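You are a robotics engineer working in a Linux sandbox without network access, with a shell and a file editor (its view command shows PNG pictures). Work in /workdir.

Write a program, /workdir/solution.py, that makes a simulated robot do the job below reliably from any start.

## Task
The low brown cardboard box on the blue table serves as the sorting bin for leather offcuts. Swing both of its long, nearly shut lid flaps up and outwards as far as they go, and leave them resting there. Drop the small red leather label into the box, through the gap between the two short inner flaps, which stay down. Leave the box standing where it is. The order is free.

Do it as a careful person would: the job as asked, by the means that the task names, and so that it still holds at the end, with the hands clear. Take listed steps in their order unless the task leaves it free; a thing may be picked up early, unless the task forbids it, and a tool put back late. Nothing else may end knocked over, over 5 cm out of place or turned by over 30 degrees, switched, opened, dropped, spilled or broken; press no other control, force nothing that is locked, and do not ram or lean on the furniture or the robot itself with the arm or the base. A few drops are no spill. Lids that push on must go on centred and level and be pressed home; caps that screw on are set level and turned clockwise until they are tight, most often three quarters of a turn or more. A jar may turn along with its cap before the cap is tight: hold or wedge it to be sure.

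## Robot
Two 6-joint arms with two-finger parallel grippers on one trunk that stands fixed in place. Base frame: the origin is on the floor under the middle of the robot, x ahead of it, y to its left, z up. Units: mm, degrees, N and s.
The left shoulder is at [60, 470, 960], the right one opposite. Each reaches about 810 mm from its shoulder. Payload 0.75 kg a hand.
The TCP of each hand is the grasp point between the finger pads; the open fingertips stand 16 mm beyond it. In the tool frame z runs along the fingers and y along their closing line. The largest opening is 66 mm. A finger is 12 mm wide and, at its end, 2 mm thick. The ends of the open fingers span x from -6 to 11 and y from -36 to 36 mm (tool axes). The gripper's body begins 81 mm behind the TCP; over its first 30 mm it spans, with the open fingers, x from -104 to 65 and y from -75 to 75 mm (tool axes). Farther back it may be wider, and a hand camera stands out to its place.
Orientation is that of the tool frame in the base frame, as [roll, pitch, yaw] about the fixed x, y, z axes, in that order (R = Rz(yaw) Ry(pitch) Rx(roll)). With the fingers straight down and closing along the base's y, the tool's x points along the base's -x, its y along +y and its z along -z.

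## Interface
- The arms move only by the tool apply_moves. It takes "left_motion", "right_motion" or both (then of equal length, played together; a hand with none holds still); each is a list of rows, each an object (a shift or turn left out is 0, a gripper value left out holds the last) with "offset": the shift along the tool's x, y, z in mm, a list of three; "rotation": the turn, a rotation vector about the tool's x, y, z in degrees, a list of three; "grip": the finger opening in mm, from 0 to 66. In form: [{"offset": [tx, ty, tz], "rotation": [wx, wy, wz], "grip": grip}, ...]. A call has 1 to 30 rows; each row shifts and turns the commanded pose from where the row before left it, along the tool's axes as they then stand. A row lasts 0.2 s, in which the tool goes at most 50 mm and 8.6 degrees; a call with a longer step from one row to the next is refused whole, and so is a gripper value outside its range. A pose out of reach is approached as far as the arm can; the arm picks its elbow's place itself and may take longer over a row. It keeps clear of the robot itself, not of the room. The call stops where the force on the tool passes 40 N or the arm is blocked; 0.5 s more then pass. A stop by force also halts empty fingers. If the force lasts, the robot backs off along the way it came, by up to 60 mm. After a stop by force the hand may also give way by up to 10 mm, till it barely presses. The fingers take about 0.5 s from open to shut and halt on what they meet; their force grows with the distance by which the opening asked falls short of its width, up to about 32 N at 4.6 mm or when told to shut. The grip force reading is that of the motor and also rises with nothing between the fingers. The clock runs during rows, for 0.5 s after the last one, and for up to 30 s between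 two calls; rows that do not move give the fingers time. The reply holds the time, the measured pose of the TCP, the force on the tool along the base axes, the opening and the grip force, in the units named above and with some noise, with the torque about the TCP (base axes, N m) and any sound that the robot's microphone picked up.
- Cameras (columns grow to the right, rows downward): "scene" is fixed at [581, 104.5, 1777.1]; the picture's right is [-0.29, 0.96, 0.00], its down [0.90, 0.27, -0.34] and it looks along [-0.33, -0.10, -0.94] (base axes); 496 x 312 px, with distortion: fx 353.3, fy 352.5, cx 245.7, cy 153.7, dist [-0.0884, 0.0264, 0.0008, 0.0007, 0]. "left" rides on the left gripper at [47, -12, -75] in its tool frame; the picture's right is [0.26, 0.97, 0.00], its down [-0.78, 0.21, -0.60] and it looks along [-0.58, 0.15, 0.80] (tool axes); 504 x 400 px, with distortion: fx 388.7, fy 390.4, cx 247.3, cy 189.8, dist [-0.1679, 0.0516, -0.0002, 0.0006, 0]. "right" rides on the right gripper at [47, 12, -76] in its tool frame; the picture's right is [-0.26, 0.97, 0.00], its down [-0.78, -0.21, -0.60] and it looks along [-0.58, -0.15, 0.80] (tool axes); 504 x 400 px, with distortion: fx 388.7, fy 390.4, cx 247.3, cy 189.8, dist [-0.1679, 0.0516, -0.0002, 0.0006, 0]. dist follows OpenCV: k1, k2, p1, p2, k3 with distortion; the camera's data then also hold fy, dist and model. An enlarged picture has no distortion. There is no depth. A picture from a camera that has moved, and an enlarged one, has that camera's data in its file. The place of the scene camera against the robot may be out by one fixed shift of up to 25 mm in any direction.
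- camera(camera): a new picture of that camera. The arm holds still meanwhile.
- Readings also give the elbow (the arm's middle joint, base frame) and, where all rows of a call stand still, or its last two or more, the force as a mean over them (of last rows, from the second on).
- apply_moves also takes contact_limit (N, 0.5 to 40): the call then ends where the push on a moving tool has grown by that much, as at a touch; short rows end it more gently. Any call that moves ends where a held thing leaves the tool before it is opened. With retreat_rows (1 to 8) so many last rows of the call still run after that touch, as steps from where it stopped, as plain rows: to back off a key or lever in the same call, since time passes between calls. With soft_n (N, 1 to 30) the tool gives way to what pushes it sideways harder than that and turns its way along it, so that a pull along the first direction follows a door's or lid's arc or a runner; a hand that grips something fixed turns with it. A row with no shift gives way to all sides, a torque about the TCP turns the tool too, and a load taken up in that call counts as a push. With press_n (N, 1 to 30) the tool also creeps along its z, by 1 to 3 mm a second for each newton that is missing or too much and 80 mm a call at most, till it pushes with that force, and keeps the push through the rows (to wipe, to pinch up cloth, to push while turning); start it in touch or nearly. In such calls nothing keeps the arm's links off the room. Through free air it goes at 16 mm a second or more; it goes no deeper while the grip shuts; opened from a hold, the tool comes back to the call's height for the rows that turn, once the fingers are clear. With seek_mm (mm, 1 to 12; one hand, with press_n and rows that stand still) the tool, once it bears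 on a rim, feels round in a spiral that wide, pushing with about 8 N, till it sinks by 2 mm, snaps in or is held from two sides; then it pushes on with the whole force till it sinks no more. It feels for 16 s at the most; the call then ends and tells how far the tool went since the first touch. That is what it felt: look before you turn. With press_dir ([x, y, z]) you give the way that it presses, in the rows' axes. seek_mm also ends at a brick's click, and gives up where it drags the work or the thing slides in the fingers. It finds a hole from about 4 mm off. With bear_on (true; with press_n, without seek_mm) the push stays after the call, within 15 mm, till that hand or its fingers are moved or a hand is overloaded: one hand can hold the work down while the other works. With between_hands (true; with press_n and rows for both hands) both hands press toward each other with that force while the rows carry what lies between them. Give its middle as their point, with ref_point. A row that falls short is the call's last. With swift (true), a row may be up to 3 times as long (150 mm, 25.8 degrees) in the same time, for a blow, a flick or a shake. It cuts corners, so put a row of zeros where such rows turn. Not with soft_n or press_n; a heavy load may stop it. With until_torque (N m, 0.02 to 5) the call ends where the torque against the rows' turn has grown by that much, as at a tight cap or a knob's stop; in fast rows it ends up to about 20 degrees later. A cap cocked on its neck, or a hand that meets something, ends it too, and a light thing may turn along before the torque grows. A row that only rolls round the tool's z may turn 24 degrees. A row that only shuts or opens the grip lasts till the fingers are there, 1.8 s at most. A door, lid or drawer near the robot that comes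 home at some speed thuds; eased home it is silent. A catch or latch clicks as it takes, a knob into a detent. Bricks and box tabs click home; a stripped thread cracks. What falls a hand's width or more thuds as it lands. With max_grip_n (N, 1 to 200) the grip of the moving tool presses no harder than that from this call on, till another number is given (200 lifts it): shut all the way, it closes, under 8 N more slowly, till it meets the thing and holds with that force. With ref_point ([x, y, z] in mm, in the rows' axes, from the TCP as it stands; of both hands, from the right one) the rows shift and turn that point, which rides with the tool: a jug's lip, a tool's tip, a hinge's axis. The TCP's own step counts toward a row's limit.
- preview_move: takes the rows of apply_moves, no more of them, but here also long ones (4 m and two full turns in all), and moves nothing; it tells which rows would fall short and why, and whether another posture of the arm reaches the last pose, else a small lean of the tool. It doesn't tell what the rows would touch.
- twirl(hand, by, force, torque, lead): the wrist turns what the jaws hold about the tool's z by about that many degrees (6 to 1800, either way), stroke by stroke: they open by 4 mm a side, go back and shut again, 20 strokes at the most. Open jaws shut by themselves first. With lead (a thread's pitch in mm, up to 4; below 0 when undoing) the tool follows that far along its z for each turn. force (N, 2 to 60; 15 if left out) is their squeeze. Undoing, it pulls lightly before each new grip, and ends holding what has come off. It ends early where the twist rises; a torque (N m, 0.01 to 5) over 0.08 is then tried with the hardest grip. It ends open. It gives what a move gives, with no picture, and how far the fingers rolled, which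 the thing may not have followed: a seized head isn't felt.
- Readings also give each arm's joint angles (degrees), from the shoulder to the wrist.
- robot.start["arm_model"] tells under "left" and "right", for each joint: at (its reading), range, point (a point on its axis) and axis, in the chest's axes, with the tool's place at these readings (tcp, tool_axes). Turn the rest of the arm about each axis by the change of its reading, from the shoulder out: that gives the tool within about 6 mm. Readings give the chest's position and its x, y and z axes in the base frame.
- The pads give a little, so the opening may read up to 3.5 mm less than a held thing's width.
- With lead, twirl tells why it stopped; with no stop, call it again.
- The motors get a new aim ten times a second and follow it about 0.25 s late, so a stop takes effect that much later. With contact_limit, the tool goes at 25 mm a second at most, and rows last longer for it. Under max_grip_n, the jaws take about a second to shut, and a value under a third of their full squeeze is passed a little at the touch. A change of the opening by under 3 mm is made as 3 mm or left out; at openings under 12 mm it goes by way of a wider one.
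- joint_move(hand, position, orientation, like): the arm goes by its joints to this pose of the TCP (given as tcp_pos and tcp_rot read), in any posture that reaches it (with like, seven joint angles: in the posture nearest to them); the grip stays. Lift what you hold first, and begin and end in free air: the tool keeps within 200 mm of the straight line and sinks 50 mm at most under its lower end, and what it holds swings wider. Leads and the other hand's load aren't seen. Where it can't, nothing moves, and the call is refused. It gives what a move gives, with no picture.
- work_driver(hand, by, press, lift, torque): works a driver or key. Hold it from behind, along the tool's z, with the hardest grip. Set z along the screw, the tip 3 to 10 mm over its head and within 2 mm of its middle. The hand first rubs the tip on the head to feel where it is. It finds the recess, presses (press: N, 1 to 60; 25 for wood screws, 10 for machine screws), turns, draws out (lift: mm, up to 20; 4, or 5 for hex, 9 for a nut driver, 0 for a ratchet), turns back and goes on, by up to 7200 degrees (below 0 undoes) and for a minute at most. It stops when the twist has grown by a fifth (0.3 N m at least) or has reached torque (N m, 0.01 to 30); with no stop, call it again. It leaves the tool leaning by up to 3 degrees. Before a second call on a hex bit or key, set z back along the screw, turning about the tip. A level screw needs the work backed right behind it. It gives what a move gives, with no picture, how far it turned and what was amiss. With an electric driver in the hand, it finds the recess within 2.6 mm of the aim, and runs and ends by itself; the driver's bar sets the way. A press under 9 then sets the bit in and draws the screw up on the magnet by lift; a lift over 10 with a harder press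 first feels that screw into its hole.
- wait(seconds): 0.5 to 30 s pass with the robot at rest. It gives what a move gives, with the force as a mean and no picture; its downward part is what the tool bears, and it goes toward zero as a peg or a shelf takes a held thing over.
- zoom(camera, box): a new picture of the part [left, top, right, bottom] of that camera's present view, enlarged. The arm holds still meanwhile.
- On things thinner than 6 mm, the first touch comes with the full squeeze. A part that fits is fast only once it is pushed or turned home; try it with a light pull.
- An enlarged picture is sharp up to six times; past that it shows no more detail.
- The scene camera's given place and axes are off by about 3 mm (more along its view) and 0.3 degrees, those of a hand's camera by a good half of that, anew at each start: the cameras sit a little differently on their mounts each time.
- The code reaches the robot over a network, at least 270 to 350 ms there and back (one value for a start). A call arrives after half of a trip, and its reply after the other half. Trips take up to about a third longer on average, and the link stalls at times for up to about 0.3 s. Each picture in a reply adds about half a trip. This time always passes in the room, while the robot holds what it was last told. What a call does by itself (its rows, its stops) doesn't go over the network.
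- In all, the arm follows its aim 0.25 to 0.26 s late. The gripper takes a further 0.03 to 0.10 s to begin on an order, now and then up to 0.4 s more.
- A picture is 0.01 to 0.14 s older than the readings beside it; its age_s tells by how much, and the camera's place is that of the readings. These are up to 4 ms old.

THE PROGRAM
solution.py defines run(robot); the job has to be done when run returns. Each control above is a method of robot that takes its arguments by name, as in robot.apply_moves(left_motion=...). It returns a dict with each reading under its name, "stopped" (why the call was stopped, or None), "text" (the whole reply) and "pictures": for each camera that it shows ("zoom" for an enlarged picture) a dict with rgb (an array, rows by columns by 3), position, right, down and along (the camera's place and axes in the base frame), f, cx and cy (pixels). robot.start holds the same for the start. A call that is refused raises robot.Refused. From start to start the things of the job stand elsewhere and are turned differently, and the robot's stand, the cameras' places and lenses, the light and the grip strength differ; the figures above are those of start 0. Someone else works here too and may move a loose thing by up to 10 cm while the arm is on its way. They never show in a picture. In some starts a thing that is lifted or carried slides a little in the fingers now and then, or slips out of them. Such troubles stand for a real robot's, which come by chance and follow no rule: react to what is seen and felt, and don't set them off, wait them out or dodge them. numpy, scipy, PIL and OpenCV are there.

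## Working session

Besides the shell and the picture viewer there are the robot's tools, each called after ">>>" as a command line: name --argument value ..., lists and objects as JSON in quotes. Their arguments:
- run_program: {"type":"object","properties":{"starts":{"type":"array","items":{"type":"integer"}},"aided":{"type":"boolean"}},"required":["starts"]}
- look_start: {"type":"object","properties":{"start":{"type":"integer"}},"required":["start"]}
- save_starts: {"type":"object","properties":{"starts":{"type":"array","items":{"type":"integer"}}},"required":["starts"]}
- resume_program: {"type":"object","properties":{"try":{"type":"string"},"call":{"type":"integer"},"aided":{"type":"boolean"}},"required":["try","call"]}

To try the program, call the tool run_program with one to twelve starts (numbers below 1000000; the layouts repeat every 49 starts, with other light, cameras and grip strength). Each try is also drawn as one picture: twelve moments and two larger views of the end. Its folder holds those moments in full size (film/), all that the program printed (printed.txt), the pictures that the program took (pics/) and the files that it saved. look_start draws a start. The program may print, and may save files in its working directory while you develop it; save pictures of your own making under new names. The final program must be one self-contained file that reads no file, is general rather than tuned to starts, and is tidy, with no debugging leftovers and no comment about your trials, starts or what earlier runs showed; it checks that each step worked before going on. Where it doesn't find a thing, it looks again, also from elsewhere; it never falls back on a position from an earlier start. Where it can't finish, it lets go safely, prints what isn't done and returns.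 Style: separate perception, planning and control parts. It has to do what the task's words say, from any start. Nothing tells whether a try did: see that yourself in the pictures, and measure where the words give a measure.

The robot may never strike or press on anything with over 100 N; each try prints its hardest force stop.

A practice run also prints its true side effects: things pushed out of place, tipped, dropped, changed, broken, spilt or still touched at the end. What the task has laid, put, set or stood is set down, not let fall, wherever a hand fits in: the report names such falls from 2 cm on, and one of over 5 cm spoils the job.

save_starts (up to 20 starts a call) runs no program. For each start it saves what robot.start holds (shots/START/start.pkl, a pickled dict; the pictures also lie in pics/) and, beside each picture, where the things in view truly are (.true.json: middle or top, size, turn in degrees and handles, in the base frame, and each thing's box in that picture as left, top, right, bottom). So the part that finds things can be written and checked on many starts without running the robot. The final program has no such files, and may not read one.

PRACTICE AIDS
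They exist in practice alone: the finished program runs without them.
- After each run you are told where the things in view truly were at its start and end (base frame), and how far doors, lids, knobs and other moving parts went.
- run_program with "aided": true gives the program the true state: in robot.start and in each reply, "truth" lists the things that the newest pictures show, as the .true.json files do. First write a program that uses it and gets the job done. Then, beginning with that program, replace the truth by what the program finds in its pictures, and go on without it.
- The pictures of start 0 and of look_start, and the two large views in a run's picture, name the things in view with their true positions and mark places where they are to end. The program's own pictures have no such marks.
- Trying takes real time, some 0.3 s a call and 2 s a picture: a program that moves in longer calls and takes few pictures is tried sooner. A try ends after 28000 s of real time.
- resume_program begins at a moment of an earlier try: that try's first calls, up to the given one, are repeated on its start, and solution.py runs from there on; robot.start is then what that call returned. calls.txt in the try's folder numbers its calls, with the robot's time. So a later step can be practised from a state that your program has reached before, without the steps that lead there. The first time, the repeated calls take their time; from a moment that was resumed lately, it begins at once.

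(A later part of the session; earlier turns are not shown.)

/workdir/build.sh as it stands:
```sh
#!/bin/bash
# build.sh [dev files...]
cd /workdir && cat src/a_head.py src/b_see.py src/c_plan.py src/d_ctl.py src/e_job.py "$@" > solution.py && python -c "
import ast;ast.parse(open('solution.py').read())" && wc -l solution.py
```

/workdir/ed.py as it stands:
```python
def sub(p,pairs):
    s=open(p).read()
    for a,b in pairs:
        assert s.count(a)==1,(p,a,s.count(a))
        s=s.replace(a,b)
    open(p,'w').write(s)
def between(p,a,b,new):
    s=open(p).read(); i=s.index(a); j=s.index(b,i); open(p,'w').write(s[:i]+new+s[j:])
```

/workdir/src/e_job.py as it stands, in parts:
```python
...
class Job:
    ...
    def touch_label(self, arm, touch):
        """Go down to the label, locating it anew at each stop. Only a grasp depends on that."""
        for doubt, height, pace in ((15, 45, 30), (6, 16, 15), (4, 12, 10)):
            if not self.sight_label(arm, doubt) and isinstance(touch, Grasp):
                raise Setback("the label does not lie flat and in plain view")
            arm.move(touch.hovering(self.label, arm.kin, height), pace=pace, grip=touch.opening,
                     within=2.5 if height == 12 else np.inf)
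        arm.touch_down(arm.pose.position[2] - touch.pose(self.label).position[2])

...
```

```bash
cd /workdir && python - <<'E'
import cv2,numpy as np
rows=[]
for s,ns in ((2010,(47,48,50,62)),(2019,(49,50,52,64)),(2049,(44,45,47,59)),(2050,(42,43,45,57))):
    ims=[cv2.imread(f'runs/028_start{s}/pics/{n:03d}_right.png') for n in ns]
    ims=[cv2.resize(i,(378,300)) for i in ims]
    for i,n in zip(ims,ns): cv2.putText(i,f'{s} {n}',(5,20),0,0.6,(0,255,255),2)
    rows.append(np.hstack(ims))
cv2.imwrite('tmp/m28.png',np.vstack(rows))
E
cat runs/028_start2010/pics/050_right.json
```

```text
{"position": [401.4, -289.9, 954.1], "right": [0.1126, 0.9929, -0.0393], "down": [0.8098, -0.0687, 0.5826], "along": [0.5758, -0.0974, -0.8117], "f": 388.7, "cx": 247.3, "cy": 189.8, "fy": 390.4, "dist": [-0.1679, 0.0516, -0.0002, 0.0006, 0], "model": "radial", "age_s": 0.029}
```

View /workdir/tmp/m28.png

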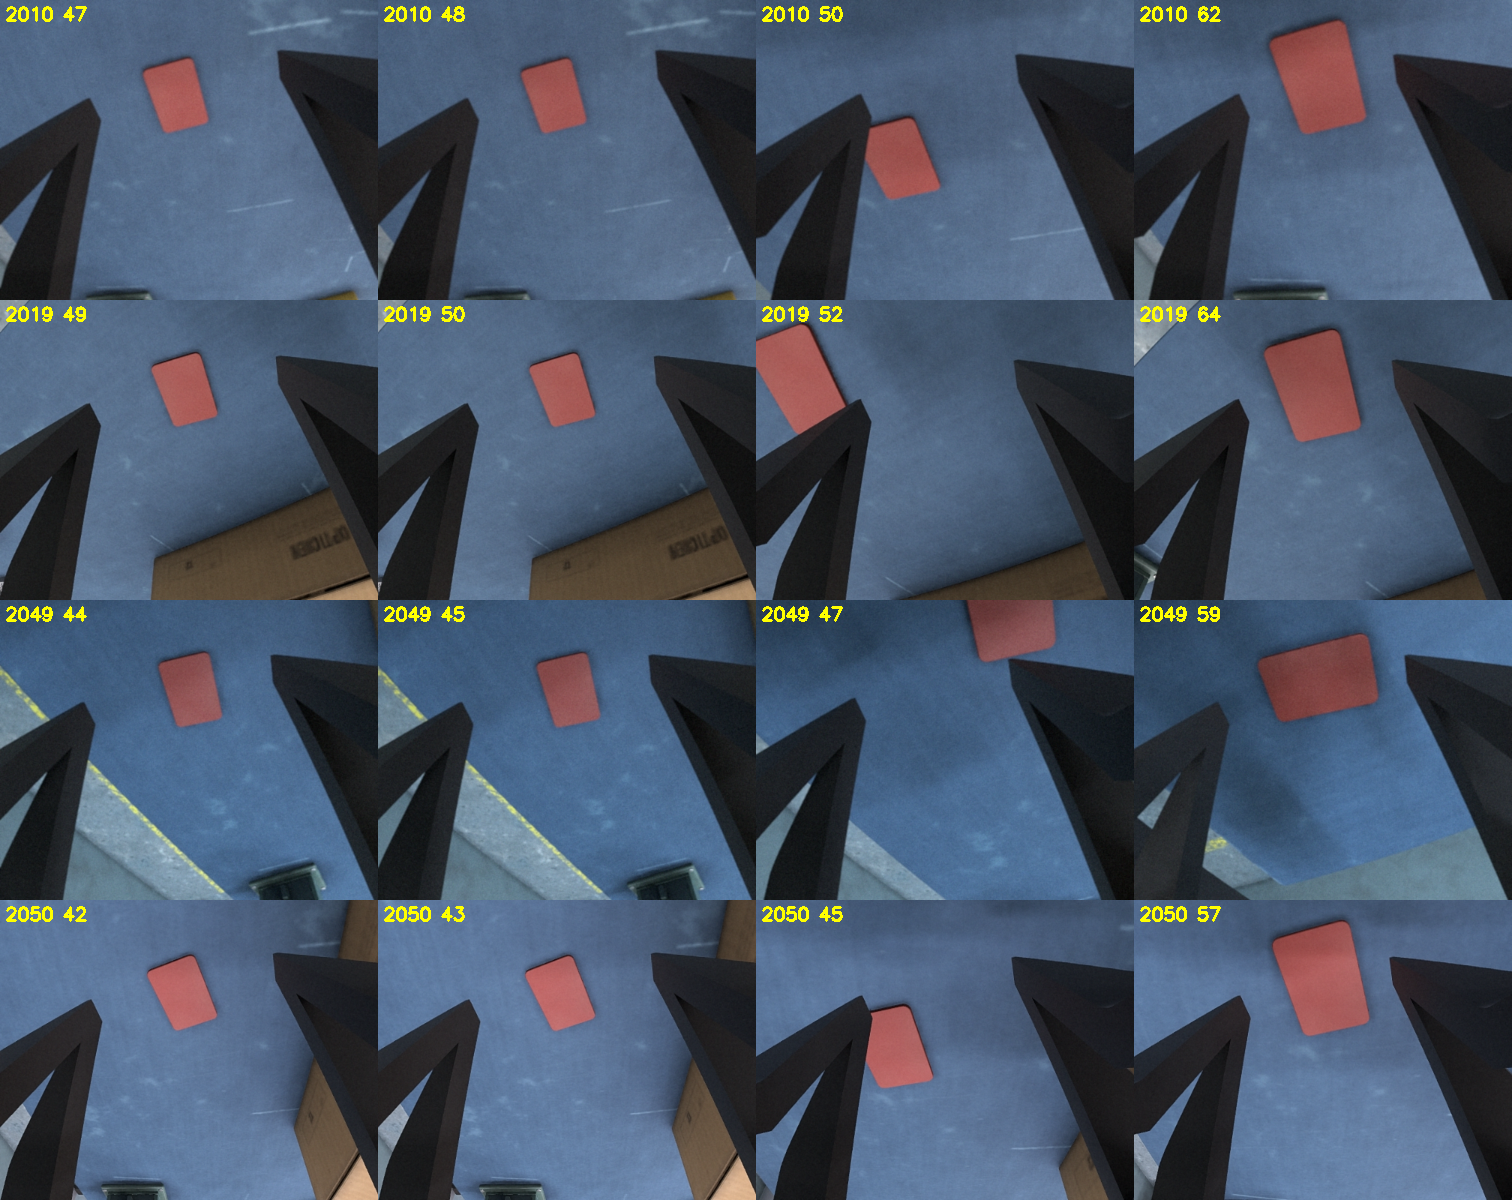

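```bash
cd /workdir && python - <<'E'
import cv2,numpy as np,glob
ims=[]
for d in sorted(glob.glob('runs/028_start*')):
    f=sorted(glob.glob(d+'/pics/*_zoom.png'))[-1]
    i=cv2.resize(cv2.imread(f),(400,252)); cv2.putText(i,d[-4:],(5,20),0,0.7,(0,255,255),2); ims.append(i)
cv2.imwrite('tmp/e28.png',np.vstack([np.hstack(ims[k:k+4]) for k in range(0,12,4)]))
E
head -40 t_slip.py
```

```text
from t_fit import *
import re
for d in sorted(sum([glob.glob('runs/%s*'%a) for a in sys.argv[1:]],[])):
    try: L=load(d[5:])
    except Exception as e: continue
    held=None
    for i,(r,T,last) in enumerate(L[1:],1):
        name,kw=r['call']
        if name=='apply_moves' and 'max_grip_n' in kw and 30<r['right_finger_gap']<58:
            held=dict(t=r['time'],p=np.array(r['right_tcp_pos']),F=kw['max_grip_n'],gap=r['right_finger_gap'],gf=r['right_gripper_force'],rot=r['right_tcp_rot'],rel=[],i=i); continue
        if held is None: continue
        if 'right' in r.get('pictures',{}) and name=='camera' and 'red leather label' in T:
            R=Rotation.from_euler('xyz',last['right_tcp_rot'],degrees=True).as_matrix()
            held['rel'].append(((np.array(T['red leather label']['centre'])-last['right_tcp_pos'])@R).round(0))
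        if name=='apply_moves':
            opened=any(x.get('grip',0)>30 for x in kw.get('right_motion',[]))
            if r['stopped'] or opened:
                R=Rotation.from_euler('xyz',held['rot'],degrees=True).as_matrix()
                print(d[5:],'[%d]'%held['i'],'F',held['F'],'gf %.0f gap %.1f'%(held['gf'],held['gap']),'tilt %2.0f'%np.degrees(np.arccos(-R[2,2])),'SLIP' if r['stopped'] else 'ok  ','t %.1f'%(r['time']-held['t']),'moved',(np.array(r['right_tcp_pos'])-held['p']).round(0),*held['rel'])
                held=None
```

View /workdir/tmp/e28.png

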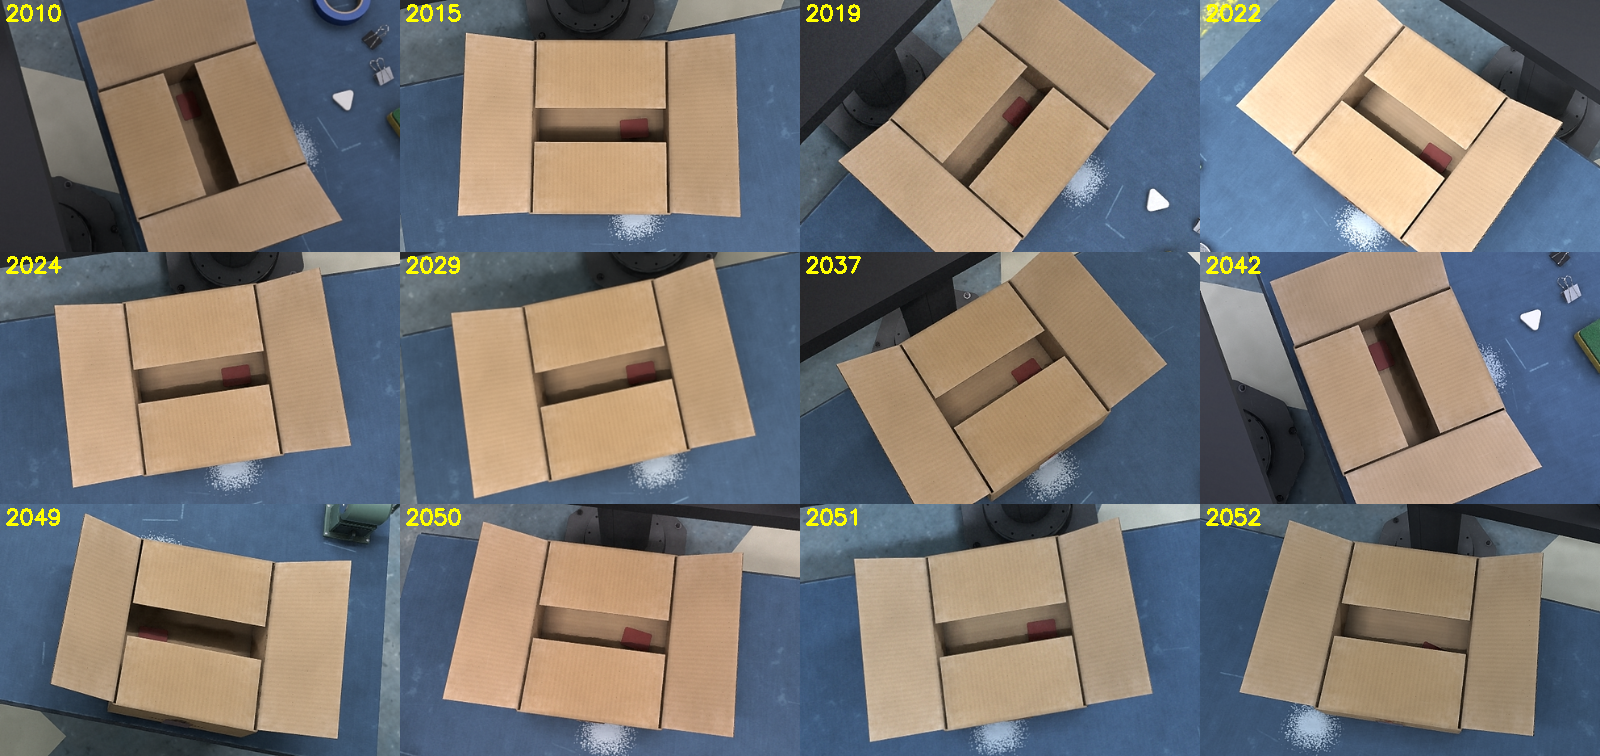

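View /workdir/runs/028_start2051/film.png

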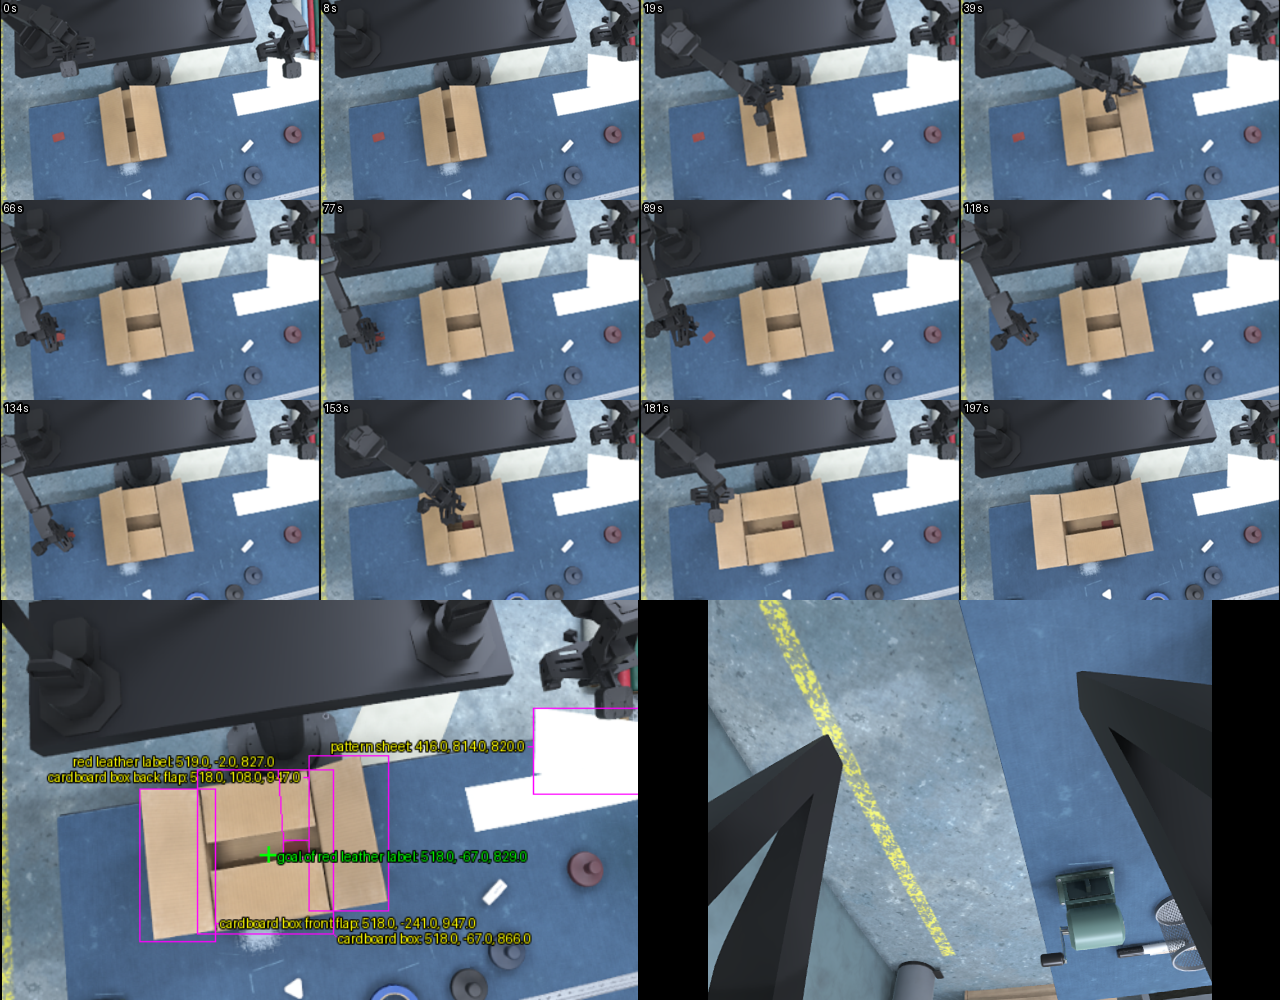

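```bash
cd /workdir && python - <<'E'
from ed import sub
sub('src/e_job.py',[('"the label does not lie flat and in plain view"','"the label is not seen lying flat where it was"')])
print([ (l, 49*62+l) for l in (8,27,35,45,48,9,14,6,28,33,46,47)])
E
./build.sh && diff solution.py old/solution_028.py; cp solution.py old/solution_029.py
```

```text
[(8, 3046), (27, 3065), (35, 3073), (45, 3083), (48, 3086), (9, 3047), (14, 3052), (6, 3044), (28, 3066), (33, 3071), (46, 3084), (47, 3085)]
1463 solution.py
1383c1383
<                 raise Setback("the label is not seen lying flat where it was")
---
>                 raise Setback("the label does not lie flat and in plain view")
```

>>> run_program --starts '[3046,3065,3073,3083,3086,3047,3052,3044,3066,3071,3084,3085]'

```text
start 3046: the program ran to its end; ended at 154 s after 96 calls; force stops 0; side effects: none; picture: runs/029_start3046/film.png
truly, at the start (base frame, mm): cardboard box front flap middle [557.0, 30.0, 947.0], turned to -60.3 degrees (shut -90.0, open 60.0); cardboard box back flap middle [557.0, 169.0, 947.0], turned to -60.3 degrees (shut -90.0, open 60.0); red leather label middle [526.0, -247.0, 821.0], turned -66.0 degrees; cardboard box middle [557.0, 100.0, 866.0], turned 0.0 degrees; cardboard box left flap middle [466.0, 100.0, 912.0], turned to -90.0 degrees (shut -90.0, open 60.0); cardboard box right flap middle [648.0, 100.0, 912.0], turned to -90.0 degrees (shut -90.0, open 60.0)
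truly, at the end (base frame, mm): cardboard box front flap middle [555.0, -75.0, 947.0], turned to 60.0 degrees (shut -90.0, open 60.0); cardboard box back flap middle [553.0, 274.0, 947.0], turned to 60.0 degrees (shut -90.0, open 60.0); red leather label middle [579.0, 27.0, 827.0], turned -17.0 degrees; cardboard box middle [554.0, 99.0, 866.0], turned 0.0 degrees
truly, parts that move: cardboard box front flap turns from -90 (shut) to 60 (open) degrees: -60.3 at the start, -60.6 to 60 on the way, 60 at the end; cardboard box back flap turns from -90 (shut) to 60 (open) degrees: -60.3 at the start, -60.3 to 60 on the way, 60 at the end; cardboard box left flap turns from -90 (shut) to 60 (open) degrees: -90 at the start, -90 to -90 on the way, -90 at the end; cardboard box right flap turns from -90 (shut) to 60 (open) degrees: -90 at the start, -90 to -90 on the way, -90 at the end; silver binder clip arm turns from 0 (shut) to 30 (open) degrees: -0 at the start, -0 to -0 on the way, -0 at the end; shavings box slides from 0 (shut) to 40 (open) mm: 0 at the start, 0 to 0 on the way, 0 at the end; sharpener crank turns from 0 (shut) to 360 (open) degrees: 0 at the start, 0 to 0 on the way, 0 at the end; black binder clip arm turns from 0 (shut) to 30 (open) degrees: -0 at the start, -0 to -0 on the way, -0 at the end
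Both flaps are open and the label is in the box.

start 3065: the program ran to its end; ended at 162 s after 105 calls; force stops 0; side effects: none; picture: runs/029_start3065/film.png
truly, at the start (base frame, mm): cardboard box front flap middle [563.0, 1.0, 947.0], turned to -60.3 degrees (shut -90.0, open 60.0); cardboard box back flap middle [539.0, 137.0, 947.0], turned to -60.3 degrees (shut -90.0, open 60.0); red leather label middle [539.0, -234.0, 821.0], turned -54.0 degrees; cardboard box middle [551.0, 69.0, 866.0], turned 10.0 degrees; cardboard box left flap middle [461.0, 53.0, 912.0], turned to -90.0 degrees (shut -90.0, open 60.0); cardboard box right flap middle [641.0, 85.0, 912.0], turned to -90.0 degrees (shut -90.0, open 60.0)
truly, at the end (base frame, mm): cardboard box front flap middle [581.0, -103.0, 947.0], turned to 60.0 degrees (shut -90.0, open 60.0); cardboard box back flap middle [519.0, 240.0, 947.0], turned to 60.0 degrees (shut -90.0, open 60.0); red leather label middle [551.0, 75.0, 827.0], turned -94.0 degrees; cardboard box middle [550.0, 69.0, 866.0], turned 10.0 degrees
truly, parts that move: cardboard box front flap turns from -90 (shut) to 60 (open) degrees: -60.3 at the start, -60.7 to 60 on the way, 60 at the end; cardboard box back flap turns from -90 (shut) to 60 (open) degrees: -60.3 at the start, -60.3 to 60 on the way, 60 at the end; cardboard box left flap turns from -90 (shut) to 60 (open) degrees: -90 at the start, -90 to -90 on the way, -90 at the end; cardboard box right flap turns from -90 (shut) to 60 (open) degrees: -90 at the start, -90 to -90 on the way, -90 at the end; shavings box slides from 0 (shut) to 40 (open) mm: 0 at the start, 0 to 0 on the way, 0 at the end; sharpener crank turns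 from 0 (shut) to 360 (open) degrees: 0 at the start, 0 to 0 on the way, 0 at the end; silver binder clip arm turns from 0 (shut) to 30 (open) degrees: -0 at the start, -0 to -0 on the way, -0 at the end; black binder clip arm turns from 0 (shut) to 30 (open) degrees: -0 at the start, -0 to -0 on the way, -0 at the end
Both flaps are open and the label is in the box.

start 3073: the program ran to its end; ended at 191 s after 116 calls; force stops 0; side effects: none; picture: runs/029_start3073/film.png
truly, at the start (base frame, mm): cardboard box front flap middle [520.0, -83.0, 947.0], turned to -60.3 degrees (shut -90.0, open 60.0); cardboard box back flap middle [520.0, 55.0, 947.0], turned to -60.3 degrees (shut -90.0, open 60.0); red leather label middle [493.0, -184.0, 821.0], turned 139.0 degrees; cardboard box middle [520.0, -14.0, 866.0], turned 0.0 degrees; cardboard box left flap middle [429.0, -14.0, 912.0], turned to -90.0 degrees (shut -90.0, open 60.0); cardboard box right flap middle [611.0, -14.0, 912.0], turned to -90.0 degrees (shut -90.0, open 60.0)
truly, at the end (base frame, mm): cardboard box front flap middle [517.0, -187.0, 947.0], turned to 60.0 degrees (shut -90.0, open 60.0); cardboard box back flap middle [519.0, 161.0, 947.0], turned to 60.0 degrees (shut -90.0, open 60.0); red leather label middle [528.0, 56.0, 827.0], turned 88.0 degrees; cardboard box middle [518.0, -13.0, 866.0], turned 0.0 degrees
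truly, parts that move: cardboard box front flap turns from -90 (shut) to 60 (open) degrees: -60.3 at the start, -60.6 to 60 on the way, 60 at the end; cardboard box back flap turns from -90 (shut) to 60 (open) degrees: -60.3 at the start, -60.3 to 60 on the way, 60 at the end; cardboard box left flap turns from -90 (shut) to 60 (open) degrees: -90 at the start, -90 to -90 on the way, -90 at the end; cardboard box right flap turns from -90 (shut) to 60 (open) degrees: -90 at the start, -90 to -90 on the way, -90 at the end; shavings box slides from 0 (shut) to 40 (open) mm: 0 at the start, 0 to 0 on the way, 0 at the end; silver binder clip arm turns from 0 (shut) to 30 (open) degrees: -0 at the start, -0 to -0 on the way, -0 at the end; black binder clip arm turns from 0 (shut) to 30 (open) degrees: -0 at the start, -0 to -0 on the way, -0 at the end; sharpener crank turns from 0 (shut) to 360 (open) degrees: 0 at the start, 0 to 0 on the way, 0 at the end
Both flaps are open and the label is in the box.

start 3083: the program ran to its end; ended at 168 s after 106 calls; force stops 0; side effects: none; picture: runs/029_start3083/film.png
truly, at the start (base frame, mm): cardboard box front flap middle [570.0, -66.0, 947.0], turned to -60.3 degrees (shut -90.0, open 60.0); cardboard box back flap middle [570.0, 73.0, 947.0], turned to -60.3 degrees (shut -90.0, open 60.0); red leather label middle [563.0, -252.0, 821.0], turned 84.0 degrees; cardboard box middle [570.0, 4.0, 866.0], turned 0.0 degrees; cardboard box left flap middle [479.0, 4.0, 912.0], turned to -90.0 degrees (shut -90.0, open 60.0)
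truly, at the end (base frame, mm): cardboard box front flap middle [567.0, -168.0, 947.0], turned to 60.0 degrees (shut -90.0, open 60.0); cardboard box back flap middle [569.0, 181.0, 947.0], turned to 60.0 degrees (shut -90.0, open 60.0); cardboard box middle [568.0, 7.0, 866.0], turned 0.0 degrees
truly, parts that move: cardboard box front flap turns from -90 (shut) to 60 (open) degrees: -60.3 at the start, -60.8 to 60 on the way, 60 at the end; cardboard box back flap turns from -90 (shut) to 60 (open) degrees: -60.3 at the start, -60.3 to 60 on the way, 60 at the end; cardboard box left flap turns from -90 (shut) to 60 (open) degrees: -90 at the start, -90 to -90 on the way, -90 at the end; cardboard box right flap turns from -90 (shut) to 60 (open) degrees: -90 at the start, -90 to -90 on the way, -90 at the end; sharpener crank turns from 0 (shut) to 360 (open) degrees: 0 at the start, 0 to 0 on the way, 0 at the end; silver binder clip arm turns from 0 (shut) to 30 (open) degrees: -0 at the start, -0 to -0 on the way, -0 at the end; shavings box slides from 0 (shut) to 40 (open) mm: 0 at the start, 0 to 0 on the way, 0 at the end
Both flaps are open and the label is in the box.

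start 3086: the program ran to its end; ended at 152 s after 96 calls; force stops 0; side effects: none; picture: runs/029_start3086/film.png
truly, at the start (base frame, mm): cardboard box front flap middle [570.0, -54.0, 947.0], turned to -60.3 degrees (shut -90.0, open 60.0); cardboard box back flap middle [570.0, 85.0, 947.0], turned to -60.3 degrees (shut -90.0, open 60.0); red leather label middle [561.0, -166.0, 821.0], turned -124.0 degrees; cardboard box middle [570.0, 16.0, 866.0], turned 0.0 degrees; cardboard box left flap middle [479.0, 16.0, 912.0], turned to -90.0 degrees (shut -90.0, open 60.0)
truly, at the end (base frame, mm): cardboard box front flap middle [567.0, -160.0, 947.0], turned to 60.0 degrees (shut -90.0, open 60.0); cardboard box back flap middle [567.0, 189.0, 947.0], turned to 60.0 degrees (shut -90.0, open 60.0); red leather label middle [613.0, 97.0, 827.0], turned 50.0 degrees; cardboard box middle [567.0, 15.0, 866.0], turned 0.0 degrees
truly, parts that move: cardboard box front flap turns from -90 (shut) to 60 (open) degrees: -60.3 at the start, -60.6 to 60 on the way, 60 at the end; cardboard box back flap turns from -90 (shut) to 60 (open) degrees: -60.3 at the start, -60.3 to 60 on the way, 60 at the end; cardboard box left flap turns from -90 (shut) to 60 (open) degrees: -90 at the start, -90 to -90 on the way, -90 at the end; cardboard box right flap turns from -90 (shut) to 60 (open) degrees: -90 at the start, -90 to -90 on the way, -90 at the end; shavings box slides from 0 (shut) to 40 (open) mm: 0 at the start, 0 to 0 on the way, 0 at the end; sharpener crank turns from 0 (shut) to 360 (open) degrees: 0 at the start, 0 to 0 on the way, 0 at the end; silver binder clip arm turns from 0 (shut) to 30 (open) degrees: -0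 at the start, -0 to -0 on the way, -0 at the end
Both flaps are open and the label is in the box.

start 3047: the program ran to its end; ended at 160 s after 98 calls; force stops 0; side effects: none; picture: runs/029_start3047/film.png
truly, at the start (base frame, mm): cardboard box front flap middle [520.0, -89.0, 947.0], turned to -60.3 degrees (shut -90.0, open 60.0); cardboard box back flap middle [520.0, 50.0, 947.0], turned to -60.3 degrees (shut -90.0, open 60.0); red leather label middle [499.0, -196.0, 821.0], turned -32.0 degrees; cardboard box middle [520.0, -19.0, 866.0], turned 0.0 degrees; cardboard box left flap middle [429.0, -19.0, 912.0], turned to -90.0 degrees (shut -90.0, open 60.0); cardboard box right flap middle [611.0, -19.0, 912.0], turned to -90.0 degrees (shut -90.0, open 60.0)
truly, at the end (base frame, mm): cardboard box front flap middle [519.0, -194.0, 947.0], turned to 60.0 degrees (shut -90.0, open 60.0); cardboard box back flap middle [518.0, 154.0, 947.0], turned to 60.0 degrees (shut -90.0, open 60.0); red leather label middle [551.0, 28.0, 827.0], turned 4.0 degrees; cardboard box middle [519.0, -20.0, 866.0], turned 0.0 degrees
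truly, parts that move: cardboard box front flap turns from -90 (shut) to 60 (open) degrees: -60.3 at the start, -60.7 to 60 on the way, 60 at the end; cardboard box back flap turns from -90 (shut) to 60 (open) degrees: -60.3 at the start, -60.3 to 60 on the way, 60 at the end; cardboard box left flap turns from -90 (shut) to 60 (open) degrees: -90 at the start, -90 to -90 on the way, -90 at the end; cardboard box right flap turns from -90 (shut) to 60 (open) degrees: -90 at the start, -90 to -90 on the way, -90 at the end; shavings box slides from 0 (shut) to 40 (open) mm: 0 at the start, 0 to 0 on the way, 0 at the end; sharpener crank turns from 0 (shut) to 360 (open) degrees: 0 at the start, 0 to 0 on the way, 0 at the end; silver binder clip arm turns from 0 (shut) to 30 (open) degrees: -0 at the start, -0 to -0 on the way, -0 at the end
Both flaps are open and the label is in the box.

start 3052: the program ran to its end; ended at 173 s after 96 calls; force stops 0; side effects: none; picture: runs/029_start3052/film.png
truly, at the start (base frame, mm): cardboard box front flap middle [520.0, -60.0, 947.0], turned to -60.3 degrees (shut -90.0, open 60.0); cardboard box back flap middle [520.0, 78.0, 947.0], turned to -60.3 degrees (shut -90.0, open 60.0); red leather label middle [495.0, -164.0, 821.0], turned -10.0 degrees; cardboard box middle [520.0, 9.0, 866.0], turned 0.0 degrees; cardboard box left flap middle [429.0, 9.0, 912.0], turned to -90.0 degrees (shut -90.0, open 60.0); cardboard box right flap middle [611.0, 9.0, 912.0], turned to -90.0 degrees (shut -90.0, open 60.0)
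truly, at the end (base frame, mm): cardboard box front flap middle [520.0, -167.0, 947.0], turned to 60.0 degrees (shut -90.0, open 60.0); cardboard box back flap middle [518.0, 182.0, 947.0], turned to 60.0 degrees (shut -90.0, open 60.0); red leather label middle [501.0, 93.0, 827.0], turned 97.0 degrees; cardboard box middle [519.0, 8.0, 866.0], turned 0.0 degrees
truly, parts that move: cardboard box front flap turns from -90 (shut) to 60 (open) degrees: -60.3 at the start, -60.6 to 60 on the way, 60 at the end; cardboard box back flap turns from -90 (shut) to 60 (open) degrees: -60.3 at the start, -60.3 to 60 on the way, 60 at the end; cardboard box left flap turns from -90 (shut) to 60 (open) degrees: -90 at the start, -90 to -90 on the way, -90 at the end; cardboard box right flap turns from -90 (shut) to 60 (open) degrees: -90 at the start, -90 to -90 on the way, -90 at the end; shavings box slides from 0 (shut) to 40 (open) mm: 0 at the start, 0 to 0 on the way, 0 at the end; sharpener crank turns from 0 (shut) to 360 (open) degrees: 0 at the start, 0 to 0 on the way, 0 at the end; silver binder clip arm turns from 0 (shut) to 30 (open) degrees: -0 at the start, -0 to -0 on the way, -0 at the end; black binder clip arm turns from 0 (shut) to 30 (open) degrees: -0 at the start, -0 to -0 on the way, -0 at the end
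Both flaps are open and the label is in the box.

start 3044: the program ran to its end; ended at 305 s after 167 calls; force stops 4, the hardest at 40 N; side effects: none; picture: runs/029_start3044/film.png
truly, at the start (base frame, mm): cardboard box front flap middle [499.0, -113.0, 947.0], turned to -60.3 degrees (shut -90.0, open 60.0); cardboard box back flap middle [525.0, 23.0, 947.0], turned to -60.3 degrees (shut -90.0, open 60.0); red leather label middle [500.0, -314.0, 821.0], turned -92.0 degrees; cardboard box middle [512.0, -45.0, 866.0], turned -11.0 degrees; cardboard box left flap middle [423.0, -28.0, 912.0], turned to -90.0 degrees (shut -90.0, open 60.0); cardboard box right flap middle [601.0, -62.0, 912.0], turned to -90.0 degrees (shut -90.0, open 60.0)
truly, at the end (base frame, mm): cardboard box front flap middle [479.0, -217.0, 947.0], turned to 60.0 degrees (shut -90.0, open 60.0); cardboard box back flap middle [542.0, 126.0, 947.0], turned to 60.0 degrees (shut -90.0, open 60.0); red leather label middle [534.0, -1.0, 827.0], turned 88.0 degrees; cardboard box middle [511.0, -45.0, 866.0], turned -10.0 degrees
truly, parts that move: cardboard box front flap turns from -90 (shut) to 60 (open) degrees: -60.3 at the start, -61.2 to 60 on the way, 60 at the end; cardboard box back flap turns from -90 (shut) to 60 (open) degrees: -60.3 at the start, -60.3 to 60 on the way, 60 at the end; cardboard box left flap turns from -90 (shut) to 60 (open) degrees: -90 at the start, -90 to -90 on the way, -90 at the end; cardboard box right flap turns from -90 (shut) to 60 (open) degrees: -90 at the start, -90 to -90 on the way, -90 at the end; shavings box slides from 0 (shut) to 40 (open) mm: 0 at the start, 0 to 0 on the way, 0 at the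 end; sharpener crank turns from 0 (shut) to 360 (open) degrees: 0 at the start, 0 to 0 on the way, 0 at the end; silver binder clip arm turns from 0 (shut) to 30 (open) degrees: -0 at the start, -0 to -0 on the way, -0 at the end; black binder clip arm turns from 0 (shut) to 30 (open) degrees: -0 at the start, -0 to -0 on the way, -0 at the end
Setback: the label is not seen lying flat where it was.
Setback: the right arm stopped early: stopped in row 8 (right hand): the held thing left the tool; the commanded pose is now the measured one.
Setback: the right arm stopped early: stopped in row 26 (right hand): the held thing left the tool; the commanded pose is now the measured one.
Setback: the left arm stopped early: stopped in row 4 (left hand): the force on the tool passed its limit at 40 N (the readings are from after the stop); the commanded pose is now the measured one.
Both flaps are open and the label is in the box.

start 3066: the program ran to its end; ended at 142 s after 85 calls; force stops 0; side effects: none; picture: runs/029_start3066/film.png
truly, at the start (base frame, mm): cardboard box front flap middle [470.0, -120.0, 947.0], turned to -60.3 degrees (shut -90.0, open 60.0); cardboard box back flap middle [470.0, 18.0, 947.0], turned to -60.3 degrees (shut -90.0, open 60.0); red leather label middle [463.0, -357.0, 821.0], turned -69.0 degrees; cardboard box middle [470.0, -51.0, 866.0], turned 0.0 degrees; cardboard box left flap middle [379.0, -51.0, 912.0], turned to -90.0 degrees (shut -90.0, open 60.0); cardboard box right flap middle [561.0, -51.0, 912.0], turned to -90.0 degrees (shut -90.0, open 60.0)
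truly, at the end (base frame, mm): cardboard box front flap middle [469.0, -227.0, 947.0], turned to 60.0 degrees (shut -90.0, open 60.0); cardboard box back flap middle [468.0, 122.0, 947.0], turned to 60.0 degrees (shut -90.0, open 60.0); red leather label middle [466.0, 12.0, 827.0], turned -89.0 degrees; cardboard box middle [468.0, -52.0, 866.0], turned 0.0 degrees; eraser middle [640.0, 439.0, 826.0], turned -55.0 degrees
truly, parts that move: cardboard box front flap turns from -90 (shut) to 60 (open) degrees: -60.3 at the start, -60.6 to 60 on the way, 60 at the end; cardboard box back flap turns from -90 (shut) to 60 (open) degrees: -60.3 at the start, -60.3 to 60 on the way, 60 at the end; cardboard box left flap turns from -90 (shut) to 60 (open) degrees: -90 at the start, -90 to -90 on the way, -90 at the end; cardboard box right flap turns from -90 (shut) to 60 (open) degrees: -90 at the start, -90 to -90 on the way, -90 at the end; shavings box slides from 0 (shut) to 40 (open) mm: 0 at the start, 0 to 0 on the way, 0 at the end; sharpener crank turns from 0 (shut) to 360 (open) degrees: 0 at the start, 0 to 0 on the way, 0 at the end; silver binder clip arm turns from 0 (shut) to 30 (open) degrees: -0 at the start, -0 to -0 on the way, -0 at the end; black binder clip arm turns from 0 (shut) to 30 (open) degrees: -0 at the start, -0 to -0 on the way, -0 at the end
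Both flaps are open and the label is in the box.

start 3071: the program ran to its end; ended at 157 s after 95 calls; force stops 0; side effects: none; picture: runs/029_start3071/film.png
truly, at the start (base frame, mm): cardboard box front flap middle [470.0, -139.0, 947.0], turned to -60.3 degrees (shut -90.0, open 60.0); cardboard box back flap middle [470.0, -1.0, 947.0], turned to -60.3 degrees (shut -90.0, open 60.0); red leather label middle [447.0, -415.0, 821.0], turned 168.0 degrees; cardboard box middle [470.0, -70.0, 866.0], turned 0.0 degrees; cardboard box left flap middle [379.0, -70.0, 912.0], turned to -90.0 degrees (shut -90.0, open 60.0); cardboard box right flap middle [561.0, -70.0, 912.0], turned to -90.0 degrees (shut -90.0, open 60.0)
truly, at the end (base frame, mm): cardboard box front flap middle [468.0, -245.0, 947.0], turned to 60.0 degrees (shut -90.0, open 60.0); cardboard box back flap middle [469.0, 104.0, 947.0], turned to 60.0 degrees (shut -90.0, open 60.0); red leather label middle [468.0, -8.0, 827.0], turned 90.0 degrees; cardboard box middle [469.0, -71.0, 866.0], turned 0.0 degrees; red pattern weight middle [626.0, 646.0, 847.0], turned -90.0 degrees; pattern sheet middle [366.0, 814.0, 820.0], its own corners [[343.0, 1043.0, 820.0], [216.0, 642.0, 816.0], [382.0, 588.0, 820.0], [523.0, 984.0, 820.0]], 100% lying open; eraser middle [640.0, 420.0, 826.0], turned -55.0 degrees
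truly, parts that move: cardboard box front flap turns from -90 (shut) to 60 (open) degrees: -60.3 at the start, -60.6 to 60 on the way, 60 at the end; cardboard box back flap turns from -90 (shut) to 60 (open) degrees: -60.3 at the start, -60.3 to 60 on the way, 60 at the end; cardboard box left flap turns from -90 (shut) to 60 (open) degrees: -90 at the start, -90 to -90 on the way, -90 at the end; cardboard box right flap turns from -90 (shut) to 60 (open) degrees: -90 at the start, -90 to -90 on the way, -90 at the end; shavings box slides from 0 (shut) to 40 (open) mm: 0 at the start, 0 to 0 on the way, 0 at the end; silver binder clip arm turns from 0 (shut) to 30 (open) degrees: -0 at the start, -0 to -0 on the way, -0 at the end; black binder clip arm turns from 0 (shut) to 30 (open) degrees: -0 at the start, -0 to -0 on the way, -0 at the end
Both flaps are open and the label is in the box.

start 3084: the program ran to its end; ended at 159 s after 97 calls; force stops 0; side effects: none; picture: runs/029_start3084/film.png
truly, at the start (base frame, mm): cardboard box front flap middle [470.0, -116.0, 947.0], turned to -60.3 degrees (shut -90.0, open 60.0); cardboard box back flap middle [470.0, 23.0, 947.0], turned to -60.3 degrees (shut -90.0, open 60.0); red leather label middle [441.0, -255.0, 821.0], turned 25.0 degrees; cardboard box middle [470.0, -46.0, 866.0], turned 0.0 degrees; cardboard box left flap middle [379.0, -46.0, 912.0], turned to -90.0 degrees (shut -90.0, open 60.0); cardboard box right flap middle [561.0, -46.0, 912.0], turned to -90.0 degrees (shut -90.0, open 60.0)
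truly, at the end (base frame, mm): cardboard box front flap middle [468.0, -220.0, 947.0], turned to 60.0 degrees (shut -90.0, open 60.0); cardboard box back flap middle [469.0, 129.0, 947.0], turned to 60.0 degrees (shut -90.0, open 60.0); red leather label middle [471.0, 16.0, 827.0], turned -85.0 degrees; cardboard box middle [469.0, -46.0, 866.0], turned 0.0 degrees; eraser middle [640.0, 444.0, 826.0], turned -55.0 degrees
truly, parts that move: cardboard box front flap turns from -90 (shut) to 60 (open) degrees: -60.3 at the start, -60.7 to 60 on the way, 60 at the end; cardboard box back flap turns from -90 (shut) to 60 (open) degrees: -60.3 at the start, -60.3 to 60 on the way, 60 at the end; cardboard box left flap turns from -90 (shut) to 60 (open) degrees: -90 at the start, -90 to -90 on the way, -90 at the end; cardboard box right flap turns from -90 (shut) to 60 (open) degrees: -90 at the start, -90 to -90 on the way, -90 at the end; shavings box slides from 0 (shut) to 40 (open) mm: 0 at the start, 0 to 0 on the way, 0 at the end; sharpener crank turns from 0 (shut) to 360 (open) degrees: 0 at the start, 0 to 0 on the way, 0 at the end; silver binder clip arm turns from 0 (shut) to 30 (open) degrees: -0 at the start, -0 to -0 on the way, -0 at the end
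Both flaps are open and the label is in the box.

start 3085: the program ran to its end; ended at 200 s after 117 calls; force stops 0; side effects: none; picture: runs/029_start3085/film.png
truly, at the start (base frame, mm): cardboard box front flap middle [531.0, -113.0, 947.0], turned to -60.3 degrees (shut -90.0, open 60.0); cardboard box back flap middle [505.0, 23.0, 947.0], turned to -60.3 degrees (shut -90.0, open 60.0); red leather label middle [518.0, -304.0, 821.0], turned -160.0 degrees; cardboard box middle [518.0, -45.0, 866.0], turned 11.0 degrees; cardboard box left flap middle [429.0, -63.0, 912.0], turned to -90.0 degrees (shut -90.0, open 60.0); cardboard box right flap middle [607.0, -28.0, 912.0], turned to -90.0 degrees (shut -90.0, open 60.0)
truly, at the end (base frame, mm): cardboard box front flap middle [550.0, -216.0, 947.0], turned to 60.0 degrees (shut -90.0, open 60.0); cardboard box back flap middle [484.0, 126.0, 947.0], turned to 60.0 degrees (shut -90.0, open 60.0); red leather label middle [495.0, -1.0, 827.0], turned 104.0 degrees; cardboard box middle [517.0, -45.0, 866.0], turned 11.0 degrees; red pattern weight middle [627.0, 645.0, 847.0], turned -90.0 degrees; pattern sheet middle [366.0, 814.0, 820.0], its own corners [[343.0, 1043.0, 820.0], [216.0, 642.0, 816.0], [382.0, 588.0, 820.0], [523.0, 984.0, 820.0]], 100% lying open
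truly, parts that move: cardboard box front flap turns from -90 (shut) to 60 (open) degrees: -60.3 at the start, -60.6 to 60 on the way, 60 at the end; cardboard box back flap turns from -90 (shut) to 60 (open) degrees: -60.3 at the start, -60.3 to 60 on the way, 60 at the end; cardboard box left flap turns from -90 (shut) to 60 (open) degrees: -90 at the start, -90 to -90 on the way, -90 at the end; cardboard box right flap turns from -90 (shut) to 60 (open) degrees: -90 at the start, -90 to -90 on the way, -90 at the end; shavings box slides from 0 (shut) to 40 (open) mm: 0 at the start, 0 to 0 on the way, 0 at the end; sharpener crank turns from 0 (shut) to 360 (open) degrees: 0 at the start, 0 to 0 on the way, 0 at the end; silver binder clip arm turns from 0 (shut) to 30 (open) degrees: -0 at the start, -0 to -0 on the way, -0 at the end; black binder clip arm turns from 0 (shut) to 30 (open) degrees: -0 at the start, -0 to -0 on the way, -0 at the end
Setback: the label is not seen lying flat where it was.
Both flaps are open and the label is in the box.
```

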